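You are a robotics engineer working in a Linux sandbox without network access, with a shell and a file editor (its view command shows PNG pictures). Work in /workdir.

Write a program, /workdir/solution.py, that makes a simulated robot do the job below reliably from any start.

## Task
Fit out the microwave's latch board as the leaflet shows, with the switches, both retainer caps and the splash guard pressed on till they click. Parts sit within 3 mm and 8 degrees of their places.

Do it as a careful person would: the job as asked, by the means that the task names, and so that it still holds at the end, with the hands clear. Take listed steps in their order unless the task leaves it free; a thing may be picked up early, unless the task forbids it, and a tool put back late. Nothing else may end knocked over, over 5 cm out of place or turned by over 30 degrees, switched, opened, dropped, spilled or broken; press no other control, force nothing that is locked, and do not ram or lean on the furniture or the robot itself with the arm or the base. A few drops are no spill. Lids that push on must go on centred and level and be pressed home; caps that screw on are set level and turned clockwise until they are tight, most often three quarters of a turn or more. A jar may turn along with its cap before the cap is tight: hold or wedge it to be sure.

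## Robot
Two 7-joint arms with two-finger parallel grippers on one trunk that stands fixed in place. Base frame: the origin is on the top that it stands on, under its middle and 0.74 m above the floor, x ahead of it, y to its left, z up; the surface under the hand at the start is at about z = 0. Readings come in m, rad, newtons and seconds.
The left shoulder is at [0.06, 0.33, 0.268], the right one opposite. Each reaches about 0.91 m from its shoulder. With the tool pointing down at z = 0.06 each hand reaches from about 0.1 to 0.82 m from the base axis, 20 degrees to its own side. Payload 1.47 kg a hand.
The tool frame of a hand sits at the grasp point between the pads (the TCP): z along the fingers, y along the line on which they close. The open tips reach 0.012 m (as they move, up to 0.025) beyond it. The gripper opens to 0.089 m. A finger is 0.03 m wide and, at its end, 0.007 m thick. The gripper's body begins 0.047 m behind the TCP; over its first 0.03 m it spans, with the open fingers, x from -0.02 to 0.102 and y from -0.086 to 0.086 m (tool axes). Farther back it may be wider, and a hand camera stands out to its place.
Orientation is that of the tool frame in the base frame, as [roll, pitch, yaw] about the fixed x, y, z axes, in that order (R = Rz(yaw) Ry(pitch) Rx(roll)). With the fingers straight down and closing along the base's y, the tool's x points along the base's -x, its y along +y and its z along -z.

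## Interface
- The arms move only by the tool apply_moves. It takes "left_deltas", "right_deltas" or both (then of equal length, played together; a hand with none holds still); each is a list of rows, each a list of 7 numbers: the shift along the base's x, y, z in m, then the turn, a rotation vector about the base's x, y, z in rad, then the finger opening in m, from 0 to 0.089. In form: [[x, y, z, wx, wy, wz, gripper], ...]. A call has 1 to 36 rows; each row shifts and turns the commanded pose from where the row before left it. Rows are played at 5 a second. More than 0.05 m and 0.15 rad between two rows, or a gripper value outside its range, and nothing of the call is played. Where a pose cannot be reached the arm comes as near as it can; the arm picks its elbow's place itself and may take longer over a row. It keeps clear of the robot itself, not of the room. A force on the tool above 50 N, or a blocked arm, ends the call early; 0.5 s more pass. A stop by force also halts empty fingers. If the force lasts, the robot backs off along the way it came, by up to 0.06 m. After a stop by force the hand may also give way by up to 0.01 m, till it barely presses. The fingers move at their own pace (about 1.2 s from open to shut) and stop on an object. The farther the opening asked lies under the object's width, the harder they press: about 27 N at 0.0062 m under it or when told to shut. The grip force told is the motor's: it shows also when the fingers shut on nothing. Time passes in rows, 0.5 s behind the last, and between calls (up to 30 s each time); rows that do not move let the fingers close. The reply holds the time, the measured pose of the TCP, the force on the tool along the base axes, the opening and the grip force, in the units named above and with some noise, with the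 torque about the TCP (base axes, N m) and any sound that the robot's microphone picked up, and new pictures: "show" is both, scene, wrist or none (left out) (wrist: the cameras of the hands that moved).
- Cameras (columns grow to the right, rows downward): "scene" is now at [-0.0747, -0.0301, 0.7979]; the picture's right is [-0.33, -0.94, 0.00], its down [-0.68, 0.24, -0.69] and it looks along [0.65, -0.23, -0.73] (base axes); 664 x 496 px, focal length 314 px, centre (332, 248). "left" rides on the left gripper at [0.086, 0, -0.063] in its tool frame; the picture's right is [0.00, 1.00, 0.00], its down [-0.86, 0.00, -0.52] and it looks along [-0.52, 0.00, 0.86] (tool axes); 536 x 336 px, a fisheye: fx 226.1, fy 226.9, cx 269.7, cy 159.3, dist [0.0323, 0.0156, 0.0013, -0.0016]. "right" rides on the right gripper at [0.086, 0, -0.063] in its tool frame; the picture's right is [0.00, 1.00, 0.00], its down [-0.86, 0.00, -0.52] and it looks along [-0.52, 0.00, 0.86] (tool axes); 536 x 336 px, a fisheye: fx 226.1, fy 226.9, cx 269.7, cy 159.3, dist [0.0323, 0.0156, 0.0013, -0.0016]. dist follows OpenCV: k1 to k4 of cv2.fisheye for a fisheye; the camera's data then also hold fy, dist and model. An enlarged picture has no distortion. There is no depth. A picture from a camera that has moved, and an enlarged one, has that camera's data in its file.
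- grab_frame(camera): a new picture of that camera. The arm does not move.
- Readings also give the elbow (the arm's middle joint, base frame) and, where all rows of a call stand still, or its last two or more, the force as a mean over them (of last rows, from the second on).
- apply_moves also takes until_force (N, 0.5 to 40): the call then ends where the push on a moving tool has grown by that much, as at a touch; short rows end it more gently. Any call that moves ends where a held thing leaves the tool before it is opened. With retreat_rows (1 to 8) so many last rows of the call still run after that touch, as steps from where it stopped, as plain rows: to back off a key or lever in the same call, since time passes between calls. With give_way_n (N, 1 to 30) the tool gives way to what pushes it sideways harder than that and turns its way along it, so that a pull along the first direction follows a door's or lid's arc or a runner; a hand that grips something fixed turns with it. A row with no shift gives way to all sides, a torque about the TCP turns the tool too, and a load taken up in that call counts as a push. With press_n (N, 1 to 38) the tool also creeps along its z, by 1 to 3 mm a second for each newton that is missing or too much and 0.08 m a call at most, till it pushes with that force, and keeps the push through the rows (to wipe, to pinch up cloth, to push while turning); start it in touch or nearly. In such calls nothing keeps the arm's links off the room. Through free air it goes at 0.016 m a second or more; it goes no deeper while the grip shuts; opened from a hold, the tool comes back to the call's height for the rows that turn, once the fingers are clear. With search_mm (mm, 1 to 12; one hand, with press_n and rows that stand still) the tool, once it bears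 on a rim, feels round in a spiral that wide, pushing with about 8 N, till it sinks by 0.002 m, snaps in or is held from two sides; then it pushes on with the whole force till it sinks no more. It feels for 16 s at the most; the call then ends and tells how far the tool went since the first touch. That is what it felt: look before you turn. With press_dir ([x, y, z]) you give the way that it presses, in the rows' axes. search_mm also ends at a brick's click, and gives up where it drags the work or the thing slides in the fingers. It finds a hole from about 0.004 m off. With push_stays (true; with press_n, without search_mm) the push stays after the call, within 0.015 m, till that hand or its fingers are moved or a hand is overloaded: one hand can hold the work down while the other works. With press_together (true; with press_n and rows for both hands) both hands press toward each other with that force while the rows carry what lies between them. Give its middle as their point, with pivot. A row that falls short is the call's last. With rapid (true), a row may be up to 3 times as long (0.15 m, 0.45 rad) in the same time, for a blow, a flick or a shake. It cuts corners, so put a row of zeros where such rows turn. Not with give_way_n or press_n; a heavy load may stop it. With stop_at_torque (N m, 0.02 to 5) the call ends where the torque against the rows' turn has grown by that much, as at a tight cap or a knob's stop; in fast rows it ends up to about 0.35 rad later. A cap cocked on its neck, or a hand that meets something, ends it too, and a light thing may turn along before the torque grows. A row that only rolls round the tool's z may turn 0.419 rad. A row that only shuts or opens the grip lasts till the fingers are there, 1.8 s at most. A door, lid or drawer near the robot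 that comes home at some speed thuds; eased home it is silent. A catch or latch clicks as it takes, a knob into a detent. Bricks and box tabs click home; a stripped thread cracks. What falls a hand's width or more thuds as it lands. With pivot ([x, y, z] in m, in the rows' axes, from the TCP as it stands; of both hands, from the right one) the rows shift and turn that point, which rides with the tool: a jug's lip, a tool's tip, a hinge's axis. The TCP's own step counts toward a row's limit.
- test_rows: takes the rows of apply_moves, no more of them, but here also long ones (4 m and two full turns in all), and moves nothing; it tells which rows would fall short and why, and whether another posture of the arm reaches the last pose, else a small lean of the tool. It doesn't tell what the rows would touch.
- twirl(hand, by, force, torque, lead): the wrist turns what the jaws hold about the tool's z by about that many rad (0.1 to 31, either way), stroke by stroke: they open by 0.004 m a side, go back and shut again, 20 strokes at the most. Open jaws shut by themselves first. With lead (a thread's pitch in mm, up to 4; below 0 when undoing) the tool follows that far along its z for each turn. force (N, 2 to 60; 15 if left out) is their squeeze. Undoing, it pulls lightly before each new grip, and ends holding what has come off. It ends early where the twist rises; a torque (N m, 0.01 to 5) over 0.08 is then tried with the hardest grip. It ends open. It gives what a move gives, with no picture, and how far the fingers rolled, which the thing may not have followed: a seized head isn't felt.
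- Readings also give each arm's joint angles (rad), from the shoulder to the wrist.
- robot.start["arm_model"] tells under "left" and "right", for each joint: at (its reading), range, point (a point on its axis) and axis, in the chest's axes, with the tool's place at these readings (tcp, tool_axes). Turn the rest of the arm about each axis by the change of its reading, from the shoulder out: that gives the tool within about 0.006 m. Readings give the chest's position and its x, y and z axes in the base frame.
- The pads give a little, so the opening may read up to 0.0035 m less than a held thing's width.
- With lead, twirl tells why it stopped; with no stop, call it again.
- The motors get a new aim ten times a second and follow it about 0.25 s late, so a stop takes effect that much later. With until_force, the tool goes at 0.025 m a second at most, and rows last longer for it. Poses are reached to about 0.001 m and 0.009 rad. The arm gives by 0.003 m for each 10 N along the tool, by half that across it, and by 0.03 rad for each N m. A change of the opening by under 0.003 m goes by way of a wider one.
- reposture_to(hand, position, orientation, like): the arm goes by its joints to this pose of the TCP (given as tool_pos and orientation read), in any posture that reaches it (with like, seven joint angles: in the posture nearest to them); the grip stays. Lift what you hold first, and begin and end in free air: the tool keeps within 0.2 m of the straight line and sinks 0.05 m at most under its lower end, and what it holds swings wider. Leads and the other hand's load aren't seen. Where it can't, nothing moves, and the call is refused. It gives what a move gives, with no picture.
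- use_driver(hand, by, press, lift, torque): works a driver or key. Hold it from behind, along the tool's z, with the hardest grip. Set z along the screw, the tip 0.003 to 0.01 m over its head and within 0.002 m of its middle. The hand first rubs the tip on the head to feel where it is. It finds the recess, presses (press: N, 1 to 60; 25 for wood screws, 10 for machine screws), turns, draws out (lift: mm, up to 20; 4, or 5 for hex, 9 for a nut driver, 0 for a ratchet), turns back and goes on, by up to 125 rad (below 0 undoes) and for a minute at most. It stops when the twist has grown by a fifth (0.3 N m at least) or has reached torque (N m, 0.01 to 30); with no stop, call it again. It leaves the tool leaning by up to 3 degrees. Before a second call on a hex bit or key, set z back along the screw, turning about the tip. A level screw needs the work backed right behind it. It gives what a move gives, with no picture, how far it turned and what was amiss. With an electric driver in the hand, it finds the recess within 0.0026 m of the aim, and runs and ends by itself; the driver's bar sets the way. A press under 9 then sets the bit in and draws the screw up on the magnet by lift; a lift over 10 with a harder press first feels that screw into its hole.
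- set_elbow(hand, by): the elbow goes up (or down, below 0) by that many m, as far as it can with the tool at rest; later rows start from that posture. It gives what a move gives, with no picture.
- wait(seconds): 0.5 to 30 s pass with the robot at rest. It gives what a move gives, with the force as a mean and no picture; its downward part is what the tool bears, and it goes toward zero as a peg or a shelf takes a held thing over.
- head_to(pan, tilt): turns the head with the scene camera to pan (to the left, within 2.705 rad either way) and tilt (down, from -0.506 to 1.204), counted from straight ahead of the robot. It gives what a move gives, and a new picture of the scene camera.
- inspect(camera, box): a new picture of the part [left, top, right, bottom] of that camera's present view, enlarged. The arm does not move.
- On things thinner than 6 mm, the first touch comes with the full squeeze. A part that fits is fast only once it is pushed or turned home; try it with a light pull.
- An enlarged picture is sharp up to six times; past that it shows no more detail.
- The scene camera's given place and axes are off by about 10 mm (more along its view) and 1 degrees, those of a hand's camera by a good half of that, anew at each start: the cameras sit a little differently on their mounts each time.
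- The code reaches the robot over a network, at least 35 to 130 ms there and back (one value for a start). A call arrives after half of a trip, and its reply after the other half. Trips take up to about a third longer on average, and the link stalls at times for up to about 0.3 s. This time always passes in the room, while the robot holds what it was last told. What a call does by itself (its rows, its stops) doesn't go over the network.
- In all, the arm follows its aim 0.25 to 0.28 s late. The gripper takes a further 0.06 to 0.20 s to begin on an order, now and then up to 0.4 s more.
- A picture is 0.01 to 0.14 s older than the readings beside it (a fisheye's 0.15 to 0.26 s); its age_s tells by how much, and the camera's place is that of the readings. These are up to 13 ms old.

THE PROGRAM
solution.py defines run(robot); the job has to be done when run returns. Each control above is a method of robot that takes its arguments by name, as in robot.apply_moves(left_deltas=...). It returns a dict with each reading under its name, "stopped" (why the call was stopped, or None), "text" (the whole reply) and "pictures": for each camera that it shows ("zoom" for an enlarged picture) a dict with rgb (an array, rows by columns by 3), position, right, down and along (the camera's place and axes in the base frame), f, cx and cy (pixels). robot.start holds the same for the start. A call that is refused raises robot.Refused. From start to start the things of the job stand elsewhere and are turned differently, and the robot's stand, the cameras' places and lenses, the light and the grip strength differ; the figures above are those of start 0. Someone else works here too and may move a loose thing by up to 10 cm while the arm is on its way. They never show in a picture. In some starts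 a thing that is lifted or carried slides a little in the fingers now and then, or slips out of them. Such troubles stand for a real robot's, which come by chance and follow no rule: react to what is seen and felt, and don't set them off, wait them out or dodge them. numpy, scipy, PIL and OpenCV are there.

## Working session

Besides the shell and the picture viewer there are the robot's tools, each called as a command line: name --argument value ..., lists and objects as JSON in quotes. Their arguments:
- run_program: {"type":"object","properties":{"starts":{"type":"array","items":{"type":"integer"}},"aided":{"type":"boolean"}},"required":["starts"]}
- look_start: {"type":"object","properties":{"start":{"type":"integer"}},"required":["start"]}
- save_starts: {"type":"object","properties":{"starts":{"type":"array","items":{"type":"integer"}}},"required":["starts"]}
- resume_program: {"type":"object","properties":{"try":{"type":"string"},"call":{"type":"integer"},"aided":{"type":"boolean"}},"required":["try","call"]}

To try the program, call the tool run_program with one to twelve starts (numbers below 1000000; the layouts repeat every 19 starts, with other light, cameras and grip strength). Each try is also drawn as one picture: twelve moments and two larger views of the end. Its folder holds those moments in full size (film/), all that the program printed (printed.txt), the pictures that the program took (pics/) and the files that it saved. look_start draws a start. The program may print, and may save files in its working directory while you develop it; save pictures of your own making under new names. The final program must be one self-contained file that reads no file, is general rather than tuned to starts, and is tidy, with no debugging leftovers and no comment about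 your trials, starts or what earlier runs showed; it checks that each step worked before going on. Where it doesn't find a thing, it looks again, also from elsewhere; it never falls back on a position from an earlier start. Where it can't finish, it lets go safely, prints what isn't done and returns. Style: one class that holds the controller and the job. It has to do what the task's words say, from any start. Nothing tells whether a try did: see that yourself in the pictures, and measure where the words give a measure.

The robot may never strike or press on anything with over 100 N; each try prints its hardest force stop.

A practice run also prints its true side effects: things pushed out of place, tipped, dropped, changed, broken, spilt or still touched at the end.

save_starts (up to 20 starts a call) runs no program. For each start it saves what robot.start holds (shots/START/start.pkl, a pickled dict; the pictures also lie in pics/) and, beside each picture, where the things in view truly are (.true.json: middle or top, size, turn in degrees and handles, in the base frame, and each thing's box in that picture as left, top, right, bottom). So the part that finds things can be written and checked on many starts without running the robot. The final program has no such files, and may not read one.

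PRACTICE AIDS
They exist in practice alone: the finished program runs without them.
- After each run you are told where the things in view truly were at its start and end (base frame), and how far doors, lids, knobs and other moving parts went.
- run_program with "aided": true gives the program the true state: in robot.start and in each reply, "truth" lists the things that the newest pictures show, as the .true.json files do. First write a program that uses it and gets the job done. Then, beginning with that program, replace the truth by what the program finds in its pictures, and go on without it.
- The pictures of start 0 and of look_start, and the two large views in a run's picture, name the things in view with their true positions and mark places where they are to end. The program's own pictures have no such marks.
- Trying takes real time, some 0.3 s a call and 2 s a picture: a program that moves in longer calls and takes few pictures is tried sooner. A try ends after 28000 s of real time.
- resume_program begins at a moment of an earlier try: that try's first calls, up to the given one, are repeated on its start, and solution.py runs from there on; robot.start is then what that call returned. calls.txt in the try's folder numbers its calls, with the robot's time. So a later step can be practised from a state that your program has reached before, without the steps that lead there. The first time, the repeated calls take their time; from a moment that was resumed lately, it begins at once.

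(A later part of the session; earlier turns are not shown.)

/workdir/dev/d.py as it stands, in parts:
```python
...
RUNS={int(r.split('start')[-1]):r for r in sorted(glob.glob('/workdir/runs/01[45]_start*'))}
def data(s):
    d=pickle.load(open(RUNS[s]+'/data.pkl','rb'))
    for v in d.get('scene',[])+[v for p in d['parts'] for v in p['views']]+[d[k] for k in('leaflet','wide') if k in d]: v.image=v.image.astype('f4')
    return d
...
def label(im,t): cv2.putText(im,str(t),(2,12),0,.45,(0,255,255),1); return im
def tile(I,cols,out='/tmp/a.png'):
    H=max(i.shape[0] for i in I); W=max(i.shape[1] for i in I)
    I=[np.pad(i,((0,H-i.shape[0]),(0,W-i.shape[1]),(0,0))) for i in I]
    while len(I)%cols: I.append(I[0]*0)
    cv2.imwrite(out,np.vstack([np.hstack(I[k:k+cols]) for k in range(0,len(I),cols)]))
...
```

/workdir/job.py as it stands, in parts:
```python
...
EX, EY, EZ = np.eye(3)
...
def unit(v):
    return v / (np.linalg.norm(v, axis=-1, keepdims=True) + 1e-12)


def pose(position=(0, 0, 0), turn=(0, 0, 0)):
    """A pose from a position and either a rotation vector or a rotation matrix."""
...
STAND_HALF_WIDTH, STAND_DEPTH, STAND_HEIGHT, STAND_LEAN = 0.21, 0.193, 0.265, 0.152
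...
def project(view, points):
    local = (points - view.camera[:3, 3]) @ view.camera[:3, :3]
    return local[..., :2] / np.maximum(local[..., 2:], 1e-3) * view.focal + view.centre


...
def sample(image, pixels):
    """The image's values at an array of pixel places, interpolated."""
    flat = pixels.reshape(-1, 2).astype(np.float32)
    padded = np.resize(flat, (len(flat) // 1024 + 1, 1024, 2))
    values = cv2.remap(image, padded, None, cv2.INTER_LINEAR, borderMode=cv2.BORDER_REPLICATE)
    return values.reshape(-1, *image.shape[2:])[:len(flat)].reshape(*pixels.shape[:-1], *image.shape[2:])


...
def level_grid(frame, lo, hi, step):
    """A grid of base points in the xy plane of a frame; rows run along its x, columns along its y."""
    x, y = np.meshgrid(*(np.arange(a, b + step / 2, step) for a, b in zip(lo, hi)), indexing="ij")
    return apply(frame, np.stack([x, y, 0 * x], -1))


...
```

```bash
cd /workdir && cat src/e_grips.py src/m_motion.py
```

```text
# ---------------------------------------------------------------- the kinds of part and their grips

def pinch(centre, axis, width):
    """Two opposite faces of a part that the pads can hold."""
    return Record(centre=np.array(centre) * MM, axis=np.array(axis, float), width=width * MM)


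def grip_on(place, approach, sideways=0.0, depth=0.0):
    """The tool's pose in the part's frame, with the pinch so far off the pad's middle and behind its tip."""
    turn = np.array([np.cross(place.axis, approach), place.axis, approach]).T
    return Record(tool=pose(place.centre, turn) @ pose([-sideways, 0, depth - tip_reach(place.width)]),
                  width=place.width, weakness=0.1 * abs(sideways) / 0.012 + 0.2 * max(0, 1 - depth / 0.006))


def both_ways(places):
    return [Record(**{**vars(p), "axis": sign * p.axis}) for p in places for sign in (1, -1)]


def kind_of(shape, colour, area, pinches, depth, flips=(), alike=0, same=0, is_round=False):
    """A kind of part. It is mounted by its first pinch (a round one by any level pinch), so deep behind the tips.

    Half turns about the flips' axes are easily mistaken: the first ones keep the outline alike, or all the same.
    """
    body = [s for s in solids(shape) if s.paint == "body"]
    hull = corners(body)
    size = np.linalg.norm(np.ptp(hull, axis=0))
    middle = pose((hull.max(0) + hull.min(0)) / 2)
    turns = [middle @ pose(turn=np.pi * axis) @ inverse(middle) for axis in (0 * EX, *flips)]
    inner = grid(hull.min(0), hull.max(0), MM)
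    mounting = [p for p in pinches if p.axis[2] == 0] if is_round else pinches[:1]
    return Record(model=model(shape, 0.7 * MM + size / 75), hull=hull, lumps=[corners([s]) for s in body],
                  points=skin(shape, 1.5 * MM + size / 100), size=size, middle=middle, colour=colour, area=area * MM ** 2,
                  thinnest=MM + size / 35, mass=inner[distance(shape, inner) <= 0].mean(0), round=is_round,
                  flips=turns, alike=turns[:alike + 1], same=turns[:same + 1], pinches=both_ways(pinches),
                  mounting=[grip_on(p, -EZ, 0, depth * MM) for p in both_ways(mounting)])


SWITCH_PINCHES = [pinch((1, 2, 5.05), EX, 17.95), pinch((0, 4.4, 5.05), EY, 36.75), pinch((0, 0, 5.05), EZ, 10.1)]
KINDS = {colour: kind_of(SWITCH, colour, 500, SWITCH_PINCHES, 3.0, (EX, EY, EZ), 3)
         for colour in ("black", "red", "blue")}
KINDS["yellow"] = kind_of(SHORT_LEVER, "yellow", 450, [
    pinch((0, 0, 4.75), EX, 14.1), pinch((0, -11.6, 4.5), EY, 37.35), pinch((0, 0, 4.75), EZ, 9.5),
    pinch((-5.45, -26.1, 4.25), EX, 18.9), pinch((0, -25, 4.25), EZ, 8.5)], 2.7)
KINDS["green"] = kind_of(LONG_LEVER, "green", 1000, [
    pinch((0, 0, 4.75), EX, 14.1), pinch((0, 0, 4.25), EY, 74), pinch((0, 0, 4.75), EZ, 9.5),
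    pinch((-5.4, -33, 4.25), EX, 18.8), pinch((-5.4, 33, 4.25), EX, 18.8)], 2.7, (EX,), 1, 1)
KINDS["cap"] = kind_of(CAP, "black", 210, [pinch((0, 0, 5.5), heading(a * DEG), 14.8) for a in range(0, 180, 20)]
                       + [pinch((0, 0, 5.75), EZ, 11.5)], 3.0, (EX,), 1, is_round=True)
KINDS["guard"] = kind_of(GUARD, "grey", 5500, [
    pinch((-0.4, 0, 21), EX, 6.6), pinch((0, 0, 13.65), EX, 27.2), pinch((9, 0, 13.65), EZ, 2.7),
    pinch((-12.8, 0, 5), EX, 1.6), pinch((-0.4, 0, 21), EY, 50)], 4.0, (EZ,))


@lru_cache
def all_grips(name):
    grips = []
    for place, turn in product(KINDS[name].pinches, np.arange(0, 360, 10) * DEG):
        approach = pose(turn=turn * place.axis)[:3, :3] @ (EX if place.axis[2] else EZ)
        grips += [grip_on(place, approach, sideways * MM, depth * MM)
                  for sideways, depth in product((0, -7, 7, -12, 12), (2.8, 4.5, 7))]
    return grips


def grip_fits(kind, grip):
    """Whether the hand touches nothing of the part but the pinched faces."""
    points = apply(inverse(grip.tool), kind.points)
    hand = finger_shape(grip.width, grip.width + 6 * MM) + HAND_BODY[:1]
    beside = np.abs(points[:, 1]) > grip.width / 2 + 0.3 * MM
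    return (distance(hand, points[beside]) > 1.6 * MM).all() and (distance(HAND_BODY, points) > 0.01).all()


@lru_cache
def hand_corners(opening_mm):
    return corners(HAND_BODY + finger_shape(opening_mm * MM - 0.006, opening_mm * MM))


@lru_cache
def toppling(name):
    """The directions in a part that point down when it stands on an edge or a face.

    With each comes the direction that points down once it has toppled, and the worst tilt that may be left.
    """
    points = KINDS[name].model.corners - KINDS[name].mass
    hull, downs = ConvexHull(points), [-EZ]
    normals = hull.equations[:, :3]
    arcs = [np.linspace(a, b, int(angle(a, b) / 0.06) + 2) for a, near in zip(normals, hull.neighbors) for b in normals[near]]
    for down in unit(np.vstack([normals, *arcs])):
        if (np.array(downs) @ down).max() < np.cos(3 * DEG):
            downs.append(down)
    downs = np.array(downs)
    near = downs @ downs.T > np.cos(11 * DEG)
    lower = np.where(near, (downs @ points.T).max(1), np.inf).argmin(1)
    for _ in range(6):
        lower = lower[lower]
    return downs, downs[lower], np.where(near, np.arccos(np.clip(-downs[lower, 2], -1, 1)), 0).max(1)


def turning_plans(name, where):
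    """Pairs of a grip and the part's downward direction at release, those that right it best first."""
    kind, (downs, rests, tilts) = KINDS[name], toppling(name)
    reach = (downs @ kind.model.corners.T).max(1)
    fall = np.arccos(np.clip((downs * rests).sum(1), -1, 1))
    plans = []
    for grip in all_grips(name):
        lean = np.arccos(np.clip(-where[2, :3] @ grip.tool[:3, 2], -1, 1))
        hand = apply(grip.tool, hand_corners(round(grip.width / MM) + 6)) if lean < STEEPEST_LEAN else None
        if hand is not None and apply(where, hand)[:, 2].min() > MM:
            leans = np.arccos(np.clip(downs @ grip.tool[:3, 2], -1, 1))
            costs = (tilts + 0.7 * fall ** 2 + 0.25 * (leans ** 2 + lean ** 2) + grip.weakness
                     + 0.5 * np.abs(downs @ grip.tool[:3, 1]))
            costs[(leans > STEEPEST_LEAN) | ((downs @ hand.T).max(1) > reach - 0.8 * MM)] = np.inf
            best = costs.argmin()
            if np.isfinite(costs[best]):
                plans.append(Record(cost=costs[best], grip=grip, down=downs[best], rest=rests[best], tilt=tilts[best]))
    return sorted(plans, key=lambda plan: plan.cost)


STEEPEST_LEAN = 62 * DEG


# ---------------------------------------------------------------- the controller and the job

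HANDS = ("left", "right")
TRAVEL_HEIGHT = 0.11
CLUTTER_HEIGHT = 0.058
SAFE_GAP = 0.010


def fail(reason):
    raise RuntimeError(reason)


class LatchBoardJob:
    """Drives both arms and the cameras through the steps of the leaflet."""

    def __init__(self, robot):
        self.robot = robot
        self.readings = robot.start
        self.sounds = []
        self.board = self.stand = None
        self.scene_fix = np.eye(4)
        chest = pose(robot.start["chest position"], np.array(robot.start["chest axes"]).T)
        self.arms = {}
        for hand in HANDS:
            data = robot.start["arm_model"][hand]
            self.arms[hand] = Record(
                chest=chest, points=np.array(data["point"]), axes=unit(np.array(data["axis"])),
                zero=np.array(data["at"]), limits=np.array(data["range"]),
                tool=pose(data["tcp"], Rotation.from_matrix(np.array(data["tool_axes"]).T).as_matrix()),
                shoulder=apply(chest, np.array(data["point"][0])), side=1 if hand == "left" else -1,
                lens=robot.start["pictures"][hand], mount=CAMERA_MOUNT, zoom=1.0, calibrated=False,
                opening=OPEN, load=None)

    # ------------------------------------------------------------ readings and moves

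    def tool(self, hand):
        turn = Rotation.from_euler("xyz", self.readings[hand + "_orientation"])
        return pose(self.readings[hand + "_tool_pos"], turn.as_matrix())

    def joints(self, hand):
        return np.array(self.readings[hand + "_joint angles"])

    def width(self, hand):
        return self.readings[hand + "_gripper_width"]

    def force(self, hand):
        return np.array(self.readings[hand + "_ft_force"])

    def note(self, reply):
        self.readings = reply
        self.sounds += [s for s in ("snap", "click", "pop") if s in str(reply.get("heard", ""))]
        return reply["stopped"]

    def play(self, hand, steps, opening=None, rest=0, **options):
        """Plays six-number steps and some rows of rest; returns why the arm stopped early, or None."""
        arm = self.arms[hand]
        arm.opening = arm.opening if opening is None else float(np.clip(opening, 0, OPEN))
        rows = [[*map(float, step), arm.opening] for step in [*steps, *np.zeros((rest, 6))]]
        for first in range(0, len(rows), 36):
            stopped = self.note(self.robot.apply_moves(**{hand + "_deltas": rows[first:first + 36]}, **options))
            if stopped:
                return stopped
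        return None

    def move(self, hand, goal, stride=0.03, **options):
        """Moves the tool straight to a pose near by."""
        tool = self.tool(hand)
        step = np.r_[goal[:3, 3] - tool[:3, 3], turn_between(tool, goal)]
        count = int(max(np.linalg.norm(step[:3]) / stride, np.linalg.norm(step[3:]) / 0.12)) + 1
        return self.play(hand, [step / count] * count, **options)

    def settle(self, hand, goal, within=0.5 * MM):
        """Corrects the tool's pose in free air till it reads as the goal."""
        for _ in range(5):
            tool = self.tool(hand)
            step = np.r_[goal[:3, 3] - tool[:3, 3], turn_between(tool, goal)]
            if np.linalg.norm(step * [1, 1, 0.5, 0.03, 0.03, 0.03]) < within:
                return
            self.move(hand, twist(np.r_[tool[:3, 3] + 0.8 * step[:3], 0.8 * step[3:]])
                      @ pose(turn=tool[:3, :3]), rest=1)

    def azimuth(self, hand, position):
        ahead = position - self.arms[hand].shoulder
        return np.arctan2(ahead[1], ahead[0])

    def hand_points(self, hand, tool):
        arm = self.arms[hand]
        points = hand_skin(round(arm.opening / MM))
        return apply(tool, points if arm.load is None else np.vstack([points, arm.load]))

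    def hand_room(self, hand, tool):
        return stand_distance(apply(inverse(self.stand), self.hand_points(hand, tool))).min()

    def arm_room(self, hand, joints):
        """How far the arm is from the leaflet stand and from the things on the table."""
        centres, radii = arm_balls(self.arms[hand], joints)
        gaps = np.minimum(stand_distance(apply(inverse(self.stand), centres)), centres[:, 2] - 0.03)
        return (gaps - radii).min()

    def posture(self, hand, goal, onward=()):
        """Joint angles for a pose from which rows can go on through further poses safely, or None."""
        if min(self.hand_room(hand, tool) for tool in (goal, *onward)) < SAFE_GAP:
            return None
        arm, ahead = self.arms[hand], self.azimuth(hand, goal[:3, 3])
        spin = wrap(yaw_and_lean(goal)[0] - ahead)
        joints = solve_arm(arm, [-arm.side * ahead, 0.1, 0, 2.2, 0, 0.85, arm.side * spin], goal)
        swivel = np.array([1, 0, -1, 0, 0, 0, 0])
        best, most = None, SAFE_GAP
        while joints is not None and most < 0.03 and joints[0] < 1.8:
            trail = [joints]
            for tool in onward:
                trail.append(None if trail[-1] is None else solve_arm(arm, trail[-1], tool))
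            if trail[-1] is not None:
                room = min(self.arm_room(hand, q) for q in (joints - 0.25 * swivel, *trail))
                if room > most:
                    best, most = joints, room + 3 * MM
            joints = solve_arm(arm, joints + 0.3 * swivel, goal, first_free=1)
        return best

    def sweep_is_clear(self, hand, start, end):
        """Whether the arm can go straight by its joints from one posture to another."""
        way = np.linspace(start, end, int(np.abs(end - start).max() / 0.15) + 5)
        tools = [arm_frames(self.arms[hand], q)[2] for q in way]
        rooms = np.array([[self.arm_room(hand, q), self.hand_room(hand, tool),
                           self.hand_points(hand, tool)[:, 2].min() - CLUTTER_HEIGHT]
                          for q, tool in zip(way, tools)])
        return (rooms >= np.minimum([SAFE_GAP, SAFE_GAP, 4 * MM], rooms[[0, -1]].min(0) - 2 * MM)).all()

    def travel(self, hand, goal, onward=()):
        """Takes the tool through free air to the goal, by way of higher poses if need be."""
        end = self.posture(hand, goal, onward)
        if end is None:
            fail(f"the {hand} arm cannot get there safely")
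        here = self.tool(hand)
        middle = (here[:3, 3] + goal[:3, 3]) / 2

        def via(tool, position, height, least_x):
            spin = np.clip(wrap(yaw_and_lean(tool)[0] - self.azimuth(hand, tool[:3, 3])), -2.5, 2.5)
            place = np.array([max(position[0], least_x), position[1], max(position[2], height)])
            return tool_pose(place, self.azimuth(hand, place) + spin)

        detours = [[], [via(goal, middle, 0.17, 0)], [via(here, here[:3, 3], 0.2, 0.4)],
                   [via(goal, goal[:3, 3], 0.2, 0.4)],
                   [via(tool, tool[:3, 3], 0.25, 0.44) for tool in (here, goal)]]
        for stops in detours:
            postures = [self.joints(hand), *(self.posture(hand, stop) for stop in stops), end]
            if all(a is not None and b is not None and self.sweep_is_clear(hand, a, b)
                   for a, b in zip(postures, postures[1:])):
                for stop, like in zip([*stops, goal], postures[1:]):
                    self.reposture(hand, stop, like)
                return
        fail(f"the {hand} arm has no safe way")

    def reposture(self, hand, goal, like):
        orientation = Rotation.from_matrix(goal[:3, :3]).as_euler("xyz")
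        try:
            stopped = self.note(self.robot.reposture_to(hand=hand, position=goal[:3, 3].tolist(),
                                                        orientation=orientation.tolist(), like=like.tolist()))
        except self.robot.Refused as refusal:
            stopped = str(refusal)
        if stopped:
            fail(f"the {hand} arm did not get there: {stopped}")

    def park(self, hand):
        """Takes a hand out of the head camera's view and out of the other hand's way."""
        side = self.arms[hand].side
        place = np.array([0.38, 0.5 * side, 0.30])
        if np.linalg.norm(self.tool(hand)[:3, 3] - place) > 0.02:
            spin = np.clip(side * self.joints(hand)[6], -2.1, 2.1)
            self.travel(hand, tool_pose(place, self.azimuth(hand, place) + spin))

    # ------------------------------------------------------------ cameras

    def window(self, hand, tool, target, radius):
        """The box of the hand camera's picture that shows a ball, or None if the ball is out of view."""
        arm = self.arms[hand]
        local = apply(inverse(tool @ arm.mount), target)
        middle = fisheye_pixel(arm.lens, local)
        size = np.array(arm.lens["rgb"].shape[1::-1])
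        half = np.clip(arm.lens["f"] * np.arctan(radius / np.linalg.norm(local)), 42, 0.45 * size[1])
        inside = np.clip(middle, half + 1, size - half - 1)
        if np.abs(inside - middle).max() > 0.35 * half:
            return None
        return [int(v) for v in (*(inside - half), *(inside + half))]

    def look(self, hand, target, radius):
        """An enlarged picture of the hand's camera round a target."""
        self.note(self.robot.wait(seconds=0.5))
        arm, tool = self.arms[hand], self.tool(hand)
        window = self.window(hand, tool, target, radius) or fail("the target is out of the camera's view")
        picture = self.robot.inspect(camera=hand, box=window)["pictures"]["zoom"]
        view = view_of(picture, tool @ arm.mount, tool, self.width(hand))
        view.focal *= arm.zoom
        return view

    def viewpoints(self, hand, target, radius, wishes):
        """For each wish (shift, yaw, lean), goes to the nearest pose that can see the target."""
        ahead = self.azimuth(hand, target)
        if self.arms[hand].side * self.joints(hand)[6] > 0:
            wishes = wishes[::-1]
        for shift, yaw, lean in wishes:
            options = sorted(product((0, 0.04, 0.08, 0.13), np.arange(8) * 45 * DEG, (0, -0.4, 0.4, -0.8, 0.8)),
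                             key=lambda o: o[0] + 0.08 * abs(o[2]))
            for away, toward, turned in [o for o in options if o[0] or not o[1]]:
                tool = tool_pose(target + shift + away * heading(ahead + toward), ahead + yaw + turned, lean)
                if self.can_see(hand, tool, target, radius) and self.posture(hand, tool) is not None:
                    self.travel(hand, tool)
                    yield self.look(hand, target, radius)
                    break

    def can_see(self, hand, tool, target, radius):
        view = Record(tool=tool, camera=tool @ self.arms[hand].mount, opening=OPEN)
        near = target + min(0.6 * radius, 0.025) * np.array([EX, -EX, EY, -EY, 0 * EZ])
        sight = np.linspace(target, view.camera[:3, 3], 12)
        return (self.window(hand, tool, target, radius) is not None and not behind_hand(view, near).any()
                and stand_distance(apply(inverse(self.stand), sight)).min() > 0)

    def scene_view(self, picture):
        return view_of(picture, self.scene_fix @ camera_of(picture))

    def find_board(self):
        """Finds the latch board and the leaflet stand with the head camera."""
        for pan in (self.readings["head pan, tilt"][0], 0.0, -0.5, 0.5):
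            reply = self.robot.head_to(pan=float(pan), tilt=0.95)
            self.note(reply)
            self.scene = reply["pictures"]["scene"]
            view = self.scene_view(self.scene)
            score, board = match_board(view, [0.45, 0, PLATE_HEIGHT], 0.45, np.arange(-180, 180, 6) * DEG, 5 * MM, 0.06)
            yaws = np.arctan2(board[1, 0], board[0, 0]) + np.arange(-5, 5.1, 0.5) * DEG
            _, board = match_board(view, board[:3, 3], 0.02, yaws, 2 * MM, 0.03)
            shown, stand = match_stand(view, board)
            if score > 0.62 and shown > 0.5:
                self.board, self.stand = board, stand
                return
        fail("the board and its leaflet were not found")

    def calibrate(self, hand):
        """Measures how the hand's camera is mounted and, with the first hand, where the board is."""
        arm, first = self.arms[hand], not any(a.calibrated for a in self.arms.values())
        ahead = heading(self.azimuth(hand, self.board[:3, 3]))
        left = np.cross(EZ, ahead)
        wishes = [(0.12 * EZ + 0.03 * left, -2.0, 0 * EZ), (0.11 * EZ - 0.06 * left, -0.7, 0.3 * ahead),
                  (0.13 * EZ + 0.03 * ahead, 0.0, 0 * EZ), (0.11 * EZ + 0.06 * left, 0.7, -0.3 * ahead),
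                  (0.12 * EZ - 0.03 * left, 2.0, 0 * EZ)]
        views = list(self.viewpoints(hand, self.board[:3, 3], 0.14, wishes if first else wishes[::2]))
        found = [(v, *match_board_closely(v, self.board)) for v in views]
        found = [(v, where) for v, score, where in found if score > 0.5]
        if len(found) < (3 if first else 2):
            fail(f"the {hand} camera does not see the board")
        mount, zoom, board, miss = fit_mount(found, arm.mount, self.board, first)
        if miss > 1.0:
            fail(f"the {hand} camera could not be calibrated")
        arm.mount, arm.zoom, arm.calibrated = mount, arm.zoom * zoom, True
        correction = board @ inverse(self.board)
        self.board, self.stand, self.scene_fix = board, correction @ self.stand, correction @ self.scene_fix
```

```bash
cd /workdir && ls dev runs | head -100 && cat dev/d.py dev/collect.py dev/logged.py dev/t_reach.py dev/t_mask.py dev/t_surv.py dev/t_pose.py dev/t_turn.py
```

```text
dev:
__pycache__
collect.py
d.py
fit_board.py
fit_board2.py
fit_guard.py
fit_parts.py
fit_pins.py
geo.py
h.py
logged.py
show.py
sift_ba.py
t_arm.py
t_board.py
t_cal.py
t_cal2.py
t_col.py
t_col2.py
t_drift.py
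t_g1.py
t_hand.py
t_leaf.py
t_m.py
t_mask.py
t_ortho.py
t_ov.py
t_overlay.py
t_pose.py
t_reach.py
t_rep.py
t_scale.py
t_still.py
t_surv.py
t_turn.py
t_view.py
t_view2.py
vis.py

runs:
002_start1
003_start0
004_start0
005_start0
006_start0
007_start0
008_start1
008_start9
009_start0
010_start9
011_start0
012_start0
012_start4
013_start0
014_start0
014_start1
014_start12
014_start2
014_start3
014_start4
015_start10
015_start13
015_start14
015_start16
015_start17
015_start5
015_start6
015_start7
015_start8
015_start9
import sys; sys.path.insert(0,'/workdir')
from job import *
import pickle,glob,time,json
np.set_printoptions(precision=2,suppress=True,linewidth=220)
RUNS={int(r.split('start')[-1]):r for r in sorted(glob.glob('/workdir/runs/01[45]_start*'))}
def data(s):
    d=pickle.load(open(RUNS[s]+'/data.pkl','rb'))
    for v in d.get('scene',[])+[v for p in d['parts'] for v in p['views']]+[d[k] for k in('leaflet','wide') if k in d]: v.image=v.image.astype('f4')
    return d
def rawviews(run):
    D=pickle.load(open(run+'/calls.pkl','rb')); j=LatchBoardJob(Record(start=D['start'])); V=[]
    for name,k,o in D['calls']:
        if 'left_tool_pos' in o: j.readings=o
        if name=='inspect' and k['camera']!='scene':
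            h=k['camera']; t=j.tool(h); v=view_of(o['pictures']['zoom'],t@CAMERA_MOUNT,t,j.width(h)); v.hand=h; V.append(v)
    return V
def img(v,sc=1,gain=1): return cv2.resize(np.clip(v.image[...,::-1]*gain,0,255).astype('u1'),None,fx=sc,fy=sc,interpolation=cv2.INTER_CUBIC if sc>1 else cv2.INTER_AREA)
def dots(im,uv,sc=1,col=(0,255,0),r=.5):
    for a in uv: cv2.circle(im,tuple(np.round(((a+.5)*sc-.5)*16).astype(int).tolist()),int(16*r),col,-1,cv2.LINE_AA,4)
    return im
def draw(v,thing,X,sc=1,gain=1,im=None,col=(0,255,0)):
    e=visible_edges(thing,apply(inverse(X),v.camera[:3,3])); return dots(img(v,sc,gain) if im is None else im,project(v,apply(X,e.place)),sc,col)
def label(im,t): cv2.putText(im,str(t),(2,12),0,.45,(0,255,255),1); return im
def tile(I,cols,out='/tmp/a.png'):
    H=max(i.shape[0] for i in I); W=max(i.shape[1] for i in I)
    I=[np.pad(i,((0,H-i.shape[0]),(0,W-i.shape[1]),(0,0))) for i in I]
    while len(I)%cols: I.append(I[0]*0)
    cv2.imwrite(out,np.vstack([np.hstack(I[k:k+cols]) for k in range(0,len(I),cols)]))
def show(X): return np.r_[X[:3,3]*1000,Rotation.from_matrix(X[:3,:3]).as_euler('xyz',degrees=True)].round(1)
def trueboard(d): return pose([t for t in d['things'] if t['name']=='latch board'][0]['centre'])


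def run(robot):
    import sys, time, pickle, json, glob, traceback
    sys.path.insert(0,'/workdir/dev')
    from logged import Logged
    np.set_printoptions(precision=2,suppress=True,linewidth=200)
    r=Logged(robot); j=LatchBoardJob(r); out=dict(parts=[])
    things=None
    for s in range(19):
        d=pickle.load(open(f'/workdir/shots/{s}/start.pkl','rb'))
        tb={t['name']:t for t in json.load(open(f'/workdir/shots/{s}/pics/000_scene.true.json'))['things']}
        mine={t['name']:t for t in robot.start['truth']}
        if all(np.allclose(mine[k]['centre'],tb[k]['centre'],atol=.003) for k in mine if k in tb and 'cap' not in k):
            things=[]
            for f in sorted(glob.glob(f'/workdir/shots/{s}/pics/*.true.json')):
                for t in json.load(open(f))['things']:
                    if not any(t['name']==u['name'] and t['centre']==u['centre'] for u in things): things.append(t)
    try:
        t0=time.time()
        j.find_board()
        for h in HANDS: j.park(h)
        order=sorted(HANDS,key=lambda h:np.linalg.norm(j.arms[h].shoulder-j.board[:3,3]))
        for h in order:
            j.calibrate(h); j.park(h)
            a=j.arms[h]; e=inverse(CAMERA_MOUNT)@a.mount
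            print(h,'mount',e[:3,3]*1000,turn_between(np.eye(4),e)*1000,a.zoom,'board',j.board[:3,3]*1000,turn_between(np.eye(4),j.board)/DEG,time.time()-t0)
        v=j.scene_view(j.scene); out['scene']=[]
        for y0,y1 in((-.42,.03),(-.03,.42)):
            u=project(v,apply(j.board,grid([-.16,y0,-.03],[.26,y1,0],1)))
            bx=np.clip(np.r_[u.min(0),u.max(0)],0,[664,496]*2).astype(int).tolist()
            p=r.inspect(camera='scene',box=bx)['pictures']['zoom']; out['scene'].append(j.scene_view(p))
        for h in order:
            for t in things:
                if 'latch' in t['name']: continue
                c=np.array(t['centre']); dd={k:np.linalg.norm((j.arms[k].shoulder-c)[:2])-(.1 if k==order[0] and j.posture(k,tool_pose([c[0],c[1],.11],0),[tool_pose([c[0],c[1],.03],0)]) is not None else 0) for k in HANDS}
                if 'hand' not in t: t['hand']=min(dd,key=dd.get)
                if t['hand']!=h: continue
                rad=t['size'][0]/2+.018; j.park([k for k in HANDS if k!=h][0]); t1=time.time()
                V=list(j.viewpoints(h,c,rad,[((TRAVEL_HEIGHT-c[2])*EZ,y,0*EZ) for y in(-2.1,0,2.1)]))
                now=[u for u in r.calls[-1][2].get('truth',[]) if u['name']==t['name']]
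                len(V)<3 and print(t['name'],h,len(V))
                out['parts'].append(dict(truth=t,now=now,views=V,hand=h))
            if h==order[0]:
                c=apply(j.board,np.array([.09,0,.24]))
                g=tool_pose(c,0)
                if j.posture(h,g) is not None:
                    j.travel(h,g); out['leaflet']=j.look(h,apply(j.stand,np.array([-.05,0,.08])),.25); out['wide']=j.look(h,apply(j.board,np.array([.06,0,0])),.4)
            j.park(h)
    except Exception: traceback.print_exc(file=sys.stdout)
    out.update(board=j.board,stand=j.stand,things=things)
    for v in out.get('scene',[])+[v for p in out['parts'] for v in p['views']]+[out[k] for k in('leaflet','wide') if k in out]: v.image=v.image.astype('f2')
    pickle.dump(out,open('data.pkl','wb')); r.save(); print('time',time.time()-t0,j.readings['t'],len(r.calls))
import pickle, time, numpy as np
class Logged:
    "dev wrapper: records every call"
    def __init__(s,r):
        s.r=r; s.start=r.start; s.Refused=r.Refused; s.calls=[]; s.t0=time.time()
    def __getattr__(s,name):
        f=getattr(s.r,name)
        def call(**k):
            o=f(**k); s.calls.append((name,k,o)); return o
        return call
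    def save(s,**extra):
        pickle.dump(dict(start=s.start,calls=s.calls,**extra),open('calls.pkl','wb'))
import sys; sys.path.insert(0,'/workdir')
from job import *
import pickle,json,glob,time
np.set_printoptions(precision=2,suppress=True,linewidth=200)
def things(s):
    T=[]
    for f in sorted(glob.glob(f'/workdir/shots/{s}/pics/*.true.json')):
        for t in json.load(open(f))['things']:
            if not any(t['name']==u['name'] and t['centre']==u['centre'] for u in T): T.append(t)
    return T
def world(s):
    d=pickle.load(open(f'/workdir/shots/{s}/start.pkl','rb')); j=LatchBoardJob(Record(start=d)); T=things(s); n={t['name']:t for t in T}
    j.board=pose(n['latch board']['centre']); l=n['latch leaflet']; j.stand=pose([*l['centre'][:2],0],(l['yaw']-90)*DEG*EZ)@pose([.0965,0,0])
    return j,T
if __name__=='__main__':
  for s in range(19):
    j,T=world(s); out=[]; t0=time.time()
    for t in T:
        if t['name'] in('latch leaflet','latch job board') or 'shirt' in t['name']: continue
        c=np.array(t['centre']); r=''
        for h in HANDS:
            n=sum(j.posture(h,tool_pose([c[0],c[1],.11],y),[tool_pose([c[0],c[1],z],y) for z in(.07,c[2]+.02)]) is not None for y in np.arange(6)*60*DEG)
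            r+=f'{h[0]}{n}'
        out.append(t['name'][:5]+':'+r)
    print(s,j.board[:2,3],' '.join(out),round(time.time()-t0,1),[round(j.arm_room(h,j.joints(h))*1000) for h in HANDS])
from d import *
KIND=dict(red='red',yellow='yellow',green='green',blue='blue',black='black',splash='grey')
def world(d):
    w=Record(board=d['board'],stand=d['stand']); w.table_edge=match_table_edge(d['scene'],d['board']); return w
if __name__=='__main__':
  I=[];want=sys.argv[1:]
  for s in sorted(RUNS):
    d=data(s); t=time.time(); w=world(d); 
    for p in d['parts']:
        k=KIND[p['truth']['name'].split()[0]]
        if k not in want: continue
        for v in p['views']:
            t=time.time(); m,u=colour_masks(v,w)[k]; dt=time.time()-t
            im=img(v); im[u]=im[u]//2+np.uint8([0,0,60]); px=v.focal/.2*MM
            for c in blobs(m,3*px if k!='grey' else 6*px): cv2.polylines(im,[c.astype('i4')],True,(0,255,0),3)
            I.append(label(cv2.resize(im,(128,128),interpolation=cv2.INTER_AREA),s))
    print(s,show(inverse(d['board'])@w.table_edge),dt)
  tile(I,12)
from t_mask import *
I=[]
for s in sorted(RUNS):
    d=data(s); w=world(d); B=d['board']
    P=level_grid(B@pose([0,0,-.018]),[-.16,-.42],[.26,.42],.002); out=np.zeros(P.shape,'f4'); F=[]
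    M=model(PLATE+FIXTURE[:1]+JOB_BOARD,4*MM); t0=time.time()
    A=fit_edges(M,B,d['scene'],np.array([8,6,4,3,2,1.5])*MM,[.005]*3+[.02]*3); fix=B@inverse(A); print(show(inverse(B)@A),round(time.time()-t0,2),end=' ')
    for v in d['scene']: v.camera=fix@v.camera
    w=world(d)
    for v in d['scene']:
        u=project(v,P); m=in_picture(v,u); out[m]=sample(v.image,u)[m]; F+=sightings(v,w)
    F=merge_sightings(F)
    im=np.ascontiguousarray(out[...,::-1].astype('u1'))
    for f in F:
        q=(apply(inverse(B),f.outline)[:,:2]-[-.16,-.42])/.002; cv2.polylines(im,[q[:,::-1].astype('i4')],True,dict(black=(0,255,0),grey=(255,0,255)).get(f.colour,(255,255,255)),1)
    I.append(label(np.ascontiguousarray(im[::-1,::-1]),s)); txt=[]; used=set()
    for t in d['things']:
        if 'latch' in t['name']: continue
        c=KIND[t['name'].split()[0]]; e=[(np.linalg.norm((f.spot-t['centre'])[:2]),i) for i,f in enumerate(F) if f.colour==c]
        near=[i for x,i in e if x<(.02 if c!='grey' else .06)]; used|=set(near)
        if not near: txt.append('MISS '+t['name'])
        else: txt.append(f"{t['name'][:3]}{'C' if 'cap' in t['name'] else ''} {min(e)[0]*1000:.0f}/{F[min(e)[1]].area*1e6:.0f}{'?' if F[min(e)[1]].doubtful else ''}")
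    print(s,', '.join(sorted(txt)),'| extra',[(f.colour,round(f.area*1e6)) for i,f in enumerate(F) if i not in used and not f.doubtful])
tile(I,4)
from t_mask import *
import job
def kname(t): return 'cap' if 'cap' in t['name'] else 'guard' if 'guard' in t['name'] else t['name'].split()[0]
if __name__=='__main__':
  want=sys.argv[1].split(','); S=[int(a) for a in sys.argv[2:]] or sorted(RUNS); I=[]; res={}
  rng=np.random.default_rng(0)
  for s in S:
    d=data(s); w=world(d)
    for n,p in enumerate(d['parts']):
        t=p['truth']; k=kname(t)
        if k not in want and want!=['all']: continue
        K=KINDS[k]; t0=time.time(); DEBUG.clear()
        X,q=search_pose(K,p['views'],w,np.array(t['centre'])+rng.normal(0,.003,3)); dt=time.time()-t0
        if X is None: print(s,k,'NONE'); continue
        c=K.model.corners; mid=apply(X,(c.max(0)+c.min(0))/2); yaw=np.degrees(np.arctan2(X[1,1],X[0,1]))
        tilt=np.degrees(np.arccos(X[2,2])); res[s,n]=X
        others=[o for o in DEBUG[2]+DEBUG[1] if apart(K,o[1],X)>.005]
        rank=[i for i,o in enumerate(DEBUG[0]) if min(apart(K,o[1]@f,X) for f in K.flips)<.005][:1]
        print(f"{s:2d} {k:6s} q={q:.2f} next {max(o[0] for o in others) if others else 0:.2f} d={(mid-t['centre'])*1000} tilt {tilt:5.1f}/{t['tilt']:3d} dyaw {(yaw-t['yaw']+180)%360-180:6.1f} low {apply(X,c)[:,2].min()*1000:5.1f} rank {rank}/{len(DEBUG[0])} t={dt:.1f}", '<<<<' if abs(tilt-t['tilt'])>5 else '')
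        I+=[label(cv2.resize(draw(v,K.model,X),(256,256),interpolation=cv2.INTER_AREA),s) for v in p['views']]
  tile(I[:36],6); pickle.dump(res,open(f'/tmp/poses_{sys.argv[1]}.pkl','wb'))
from d import *
for name,K in KINDS.items():
    if name in('red','blue'): continue
    t=time.time(); G=all_grips(name); t1=time.time(); D,R,T=toppling(name); print(name,len(G),len(D),len(K.points),round(t1-t,1),round(time.time()-t1,1),K.mass*1000)
    S=[]
    for r in R:
        if all(angle(r,s)>.15 for s,_ in S) and not (K.round and any(abs(r[2]-s[2])<.1 for s,_ in S)): S.append((r,(R@r>.985).mean()))
    for r,share in S:
        X=pose(turn=swing(r,-EZ))
        if K.round and abs(X[2,2])<.99:
            across=unit(np.cross(X[:3,2],EZ)); X=pose(X[:3,3],np.array([across,np.cross(X[:3,2],across),X[:3,2]]).T)
        X[2,3]-=apply(X,K.model.corners)[:,2].min(); t=time.time(); P=[p for p in turning_plans(name,X) if grip_fits(K,p.grip)]
        if not P: print('   rest',r,round(share,2),'NONE'); continue
        p=P[0]; print('   rest',r,f"{share:.2f} tilt {angle(r,-EZ)/DEG:.0f} -> {p.tilt/DEG:.0f} w={p.grip.width*1000:.1f} lean {angle((X@p.grip.tool)[:3,2],-EZ)/DEG:.0f},{angle(p.down,p.grip.tool[:3,2])/DEG:.0f} fall {angle(p.down,p.rest)/DEG:.0f} side {abs(p.down@p.grip.tool[:3,1]):.2f} weak {p.grip.weakness:.2f} n={len(P)} t={time.time()-t:.1f}")
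```

View /workdir/start0/pics/000_scene.png

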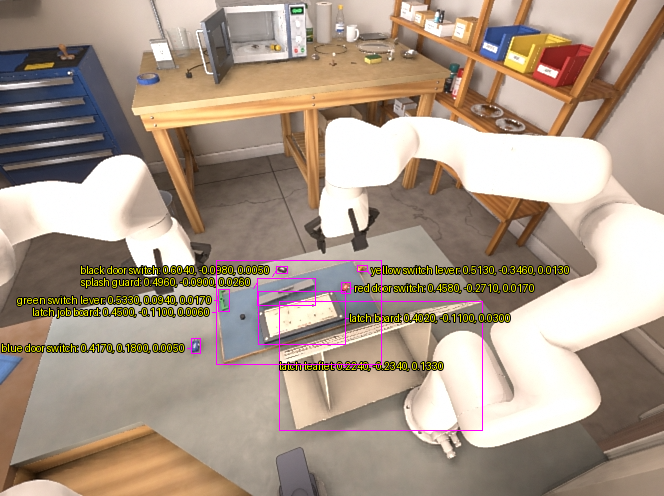

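```bash
cd /workdir/dev && cat t_leaf.py; cat > /tmp/leaf.py <<'E'
import sys; sys.path.insert(0,'/workdir/dev')
from d import *
I=[]
for s in sorted(RUNS):
    d=data(s)
    if 'leaflet' not in d: continue
    v=d['leaflet']; S=d['stand']
    up=unit(np.array([-STAND_LEAN,0,STAND_HEIGHT])); F=S@pose([0,0,0],np.array([-up,EY,np.cross(-up,EY)]).T)
    P=level_grid(F,[-.30,-.21],[0,.21],.001); im=sample(v.image,project(v,P))
    I.append(label(np.ascontiguousarray(np.clip(im[...,::-1],0,255).astype('u1')),s))
tile(I,4)
E
python /tmp/leaf.py
```

```text
from geo import *
import json
np.set_printoptions(precision=3)
def back(v,uv,z):
    d=v.T[:3,:3]@np.r_[(np.array(uv)-v.c)/v.f,1]; o=v.T[:3,3]
    return o+d*(z-o[2])/d[2]
for s,top,bot,base,plate in [(1,[(227,322),(447,319)],[(261,303),(411,301)],[(256,373),(417,371)],[(289,281),(355,281)]),(8,[(889-664,818-496),(1127-664,835-496)],[(927-664,801-496),(1090-664,812-496)],[(915-664,876-496),(1089-664,889-496)],[(956-664,781-496),(1026-664,785-496)])]:
    d=pickle.load(open(f'/workdir/shots/{s}/start.pkl','rb')); v=make_view(d['pictures']['scene'])
    print([back(v,u,.265) for u in top],[back(v,u,0) for u in bot],[back(v,u,0) for u in base],[back(v,u,.03) for u in plate])
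    print([ (t['name'],t['centre'],t['yaw']) for t in json.load(open(f'/workdir/shots/{s}/pics/000_scene.true.json'))['things'] if 'latch' in t['name']])
import glob
for run in ('008_start1','009_start0','010_start9'):
    Q=pickle.load(open(f'/workdir/runs/{run}/log.pkl','rb'))['q']
    print(run)
    for h,rows,o in Q[::max(1,len(Q)//16)]:
        p=np.array(o[h+'_tool_pos']); R=Rot.from_euler('xyz',o[h+'_orientation']).as_matrix(); e=np.array(o[h+'_elbow']); S=np.array([.06,.33 if h=='left' else -.33,.268])
        w=p-R[:,2]*.2; a=unit(w-S); up=unit(np.array([0,0,1])-a*a[2]); side=np.cross(up,a)
        print(h,p,round(np.degrees(np.arctan2(R[1,0],R[0,0]))),'swivel',round(np.degrees(np.arctan2((e-S)@side,(e-S)@up))),np.array(o[h+'_joint angles']).round(2),e)
```

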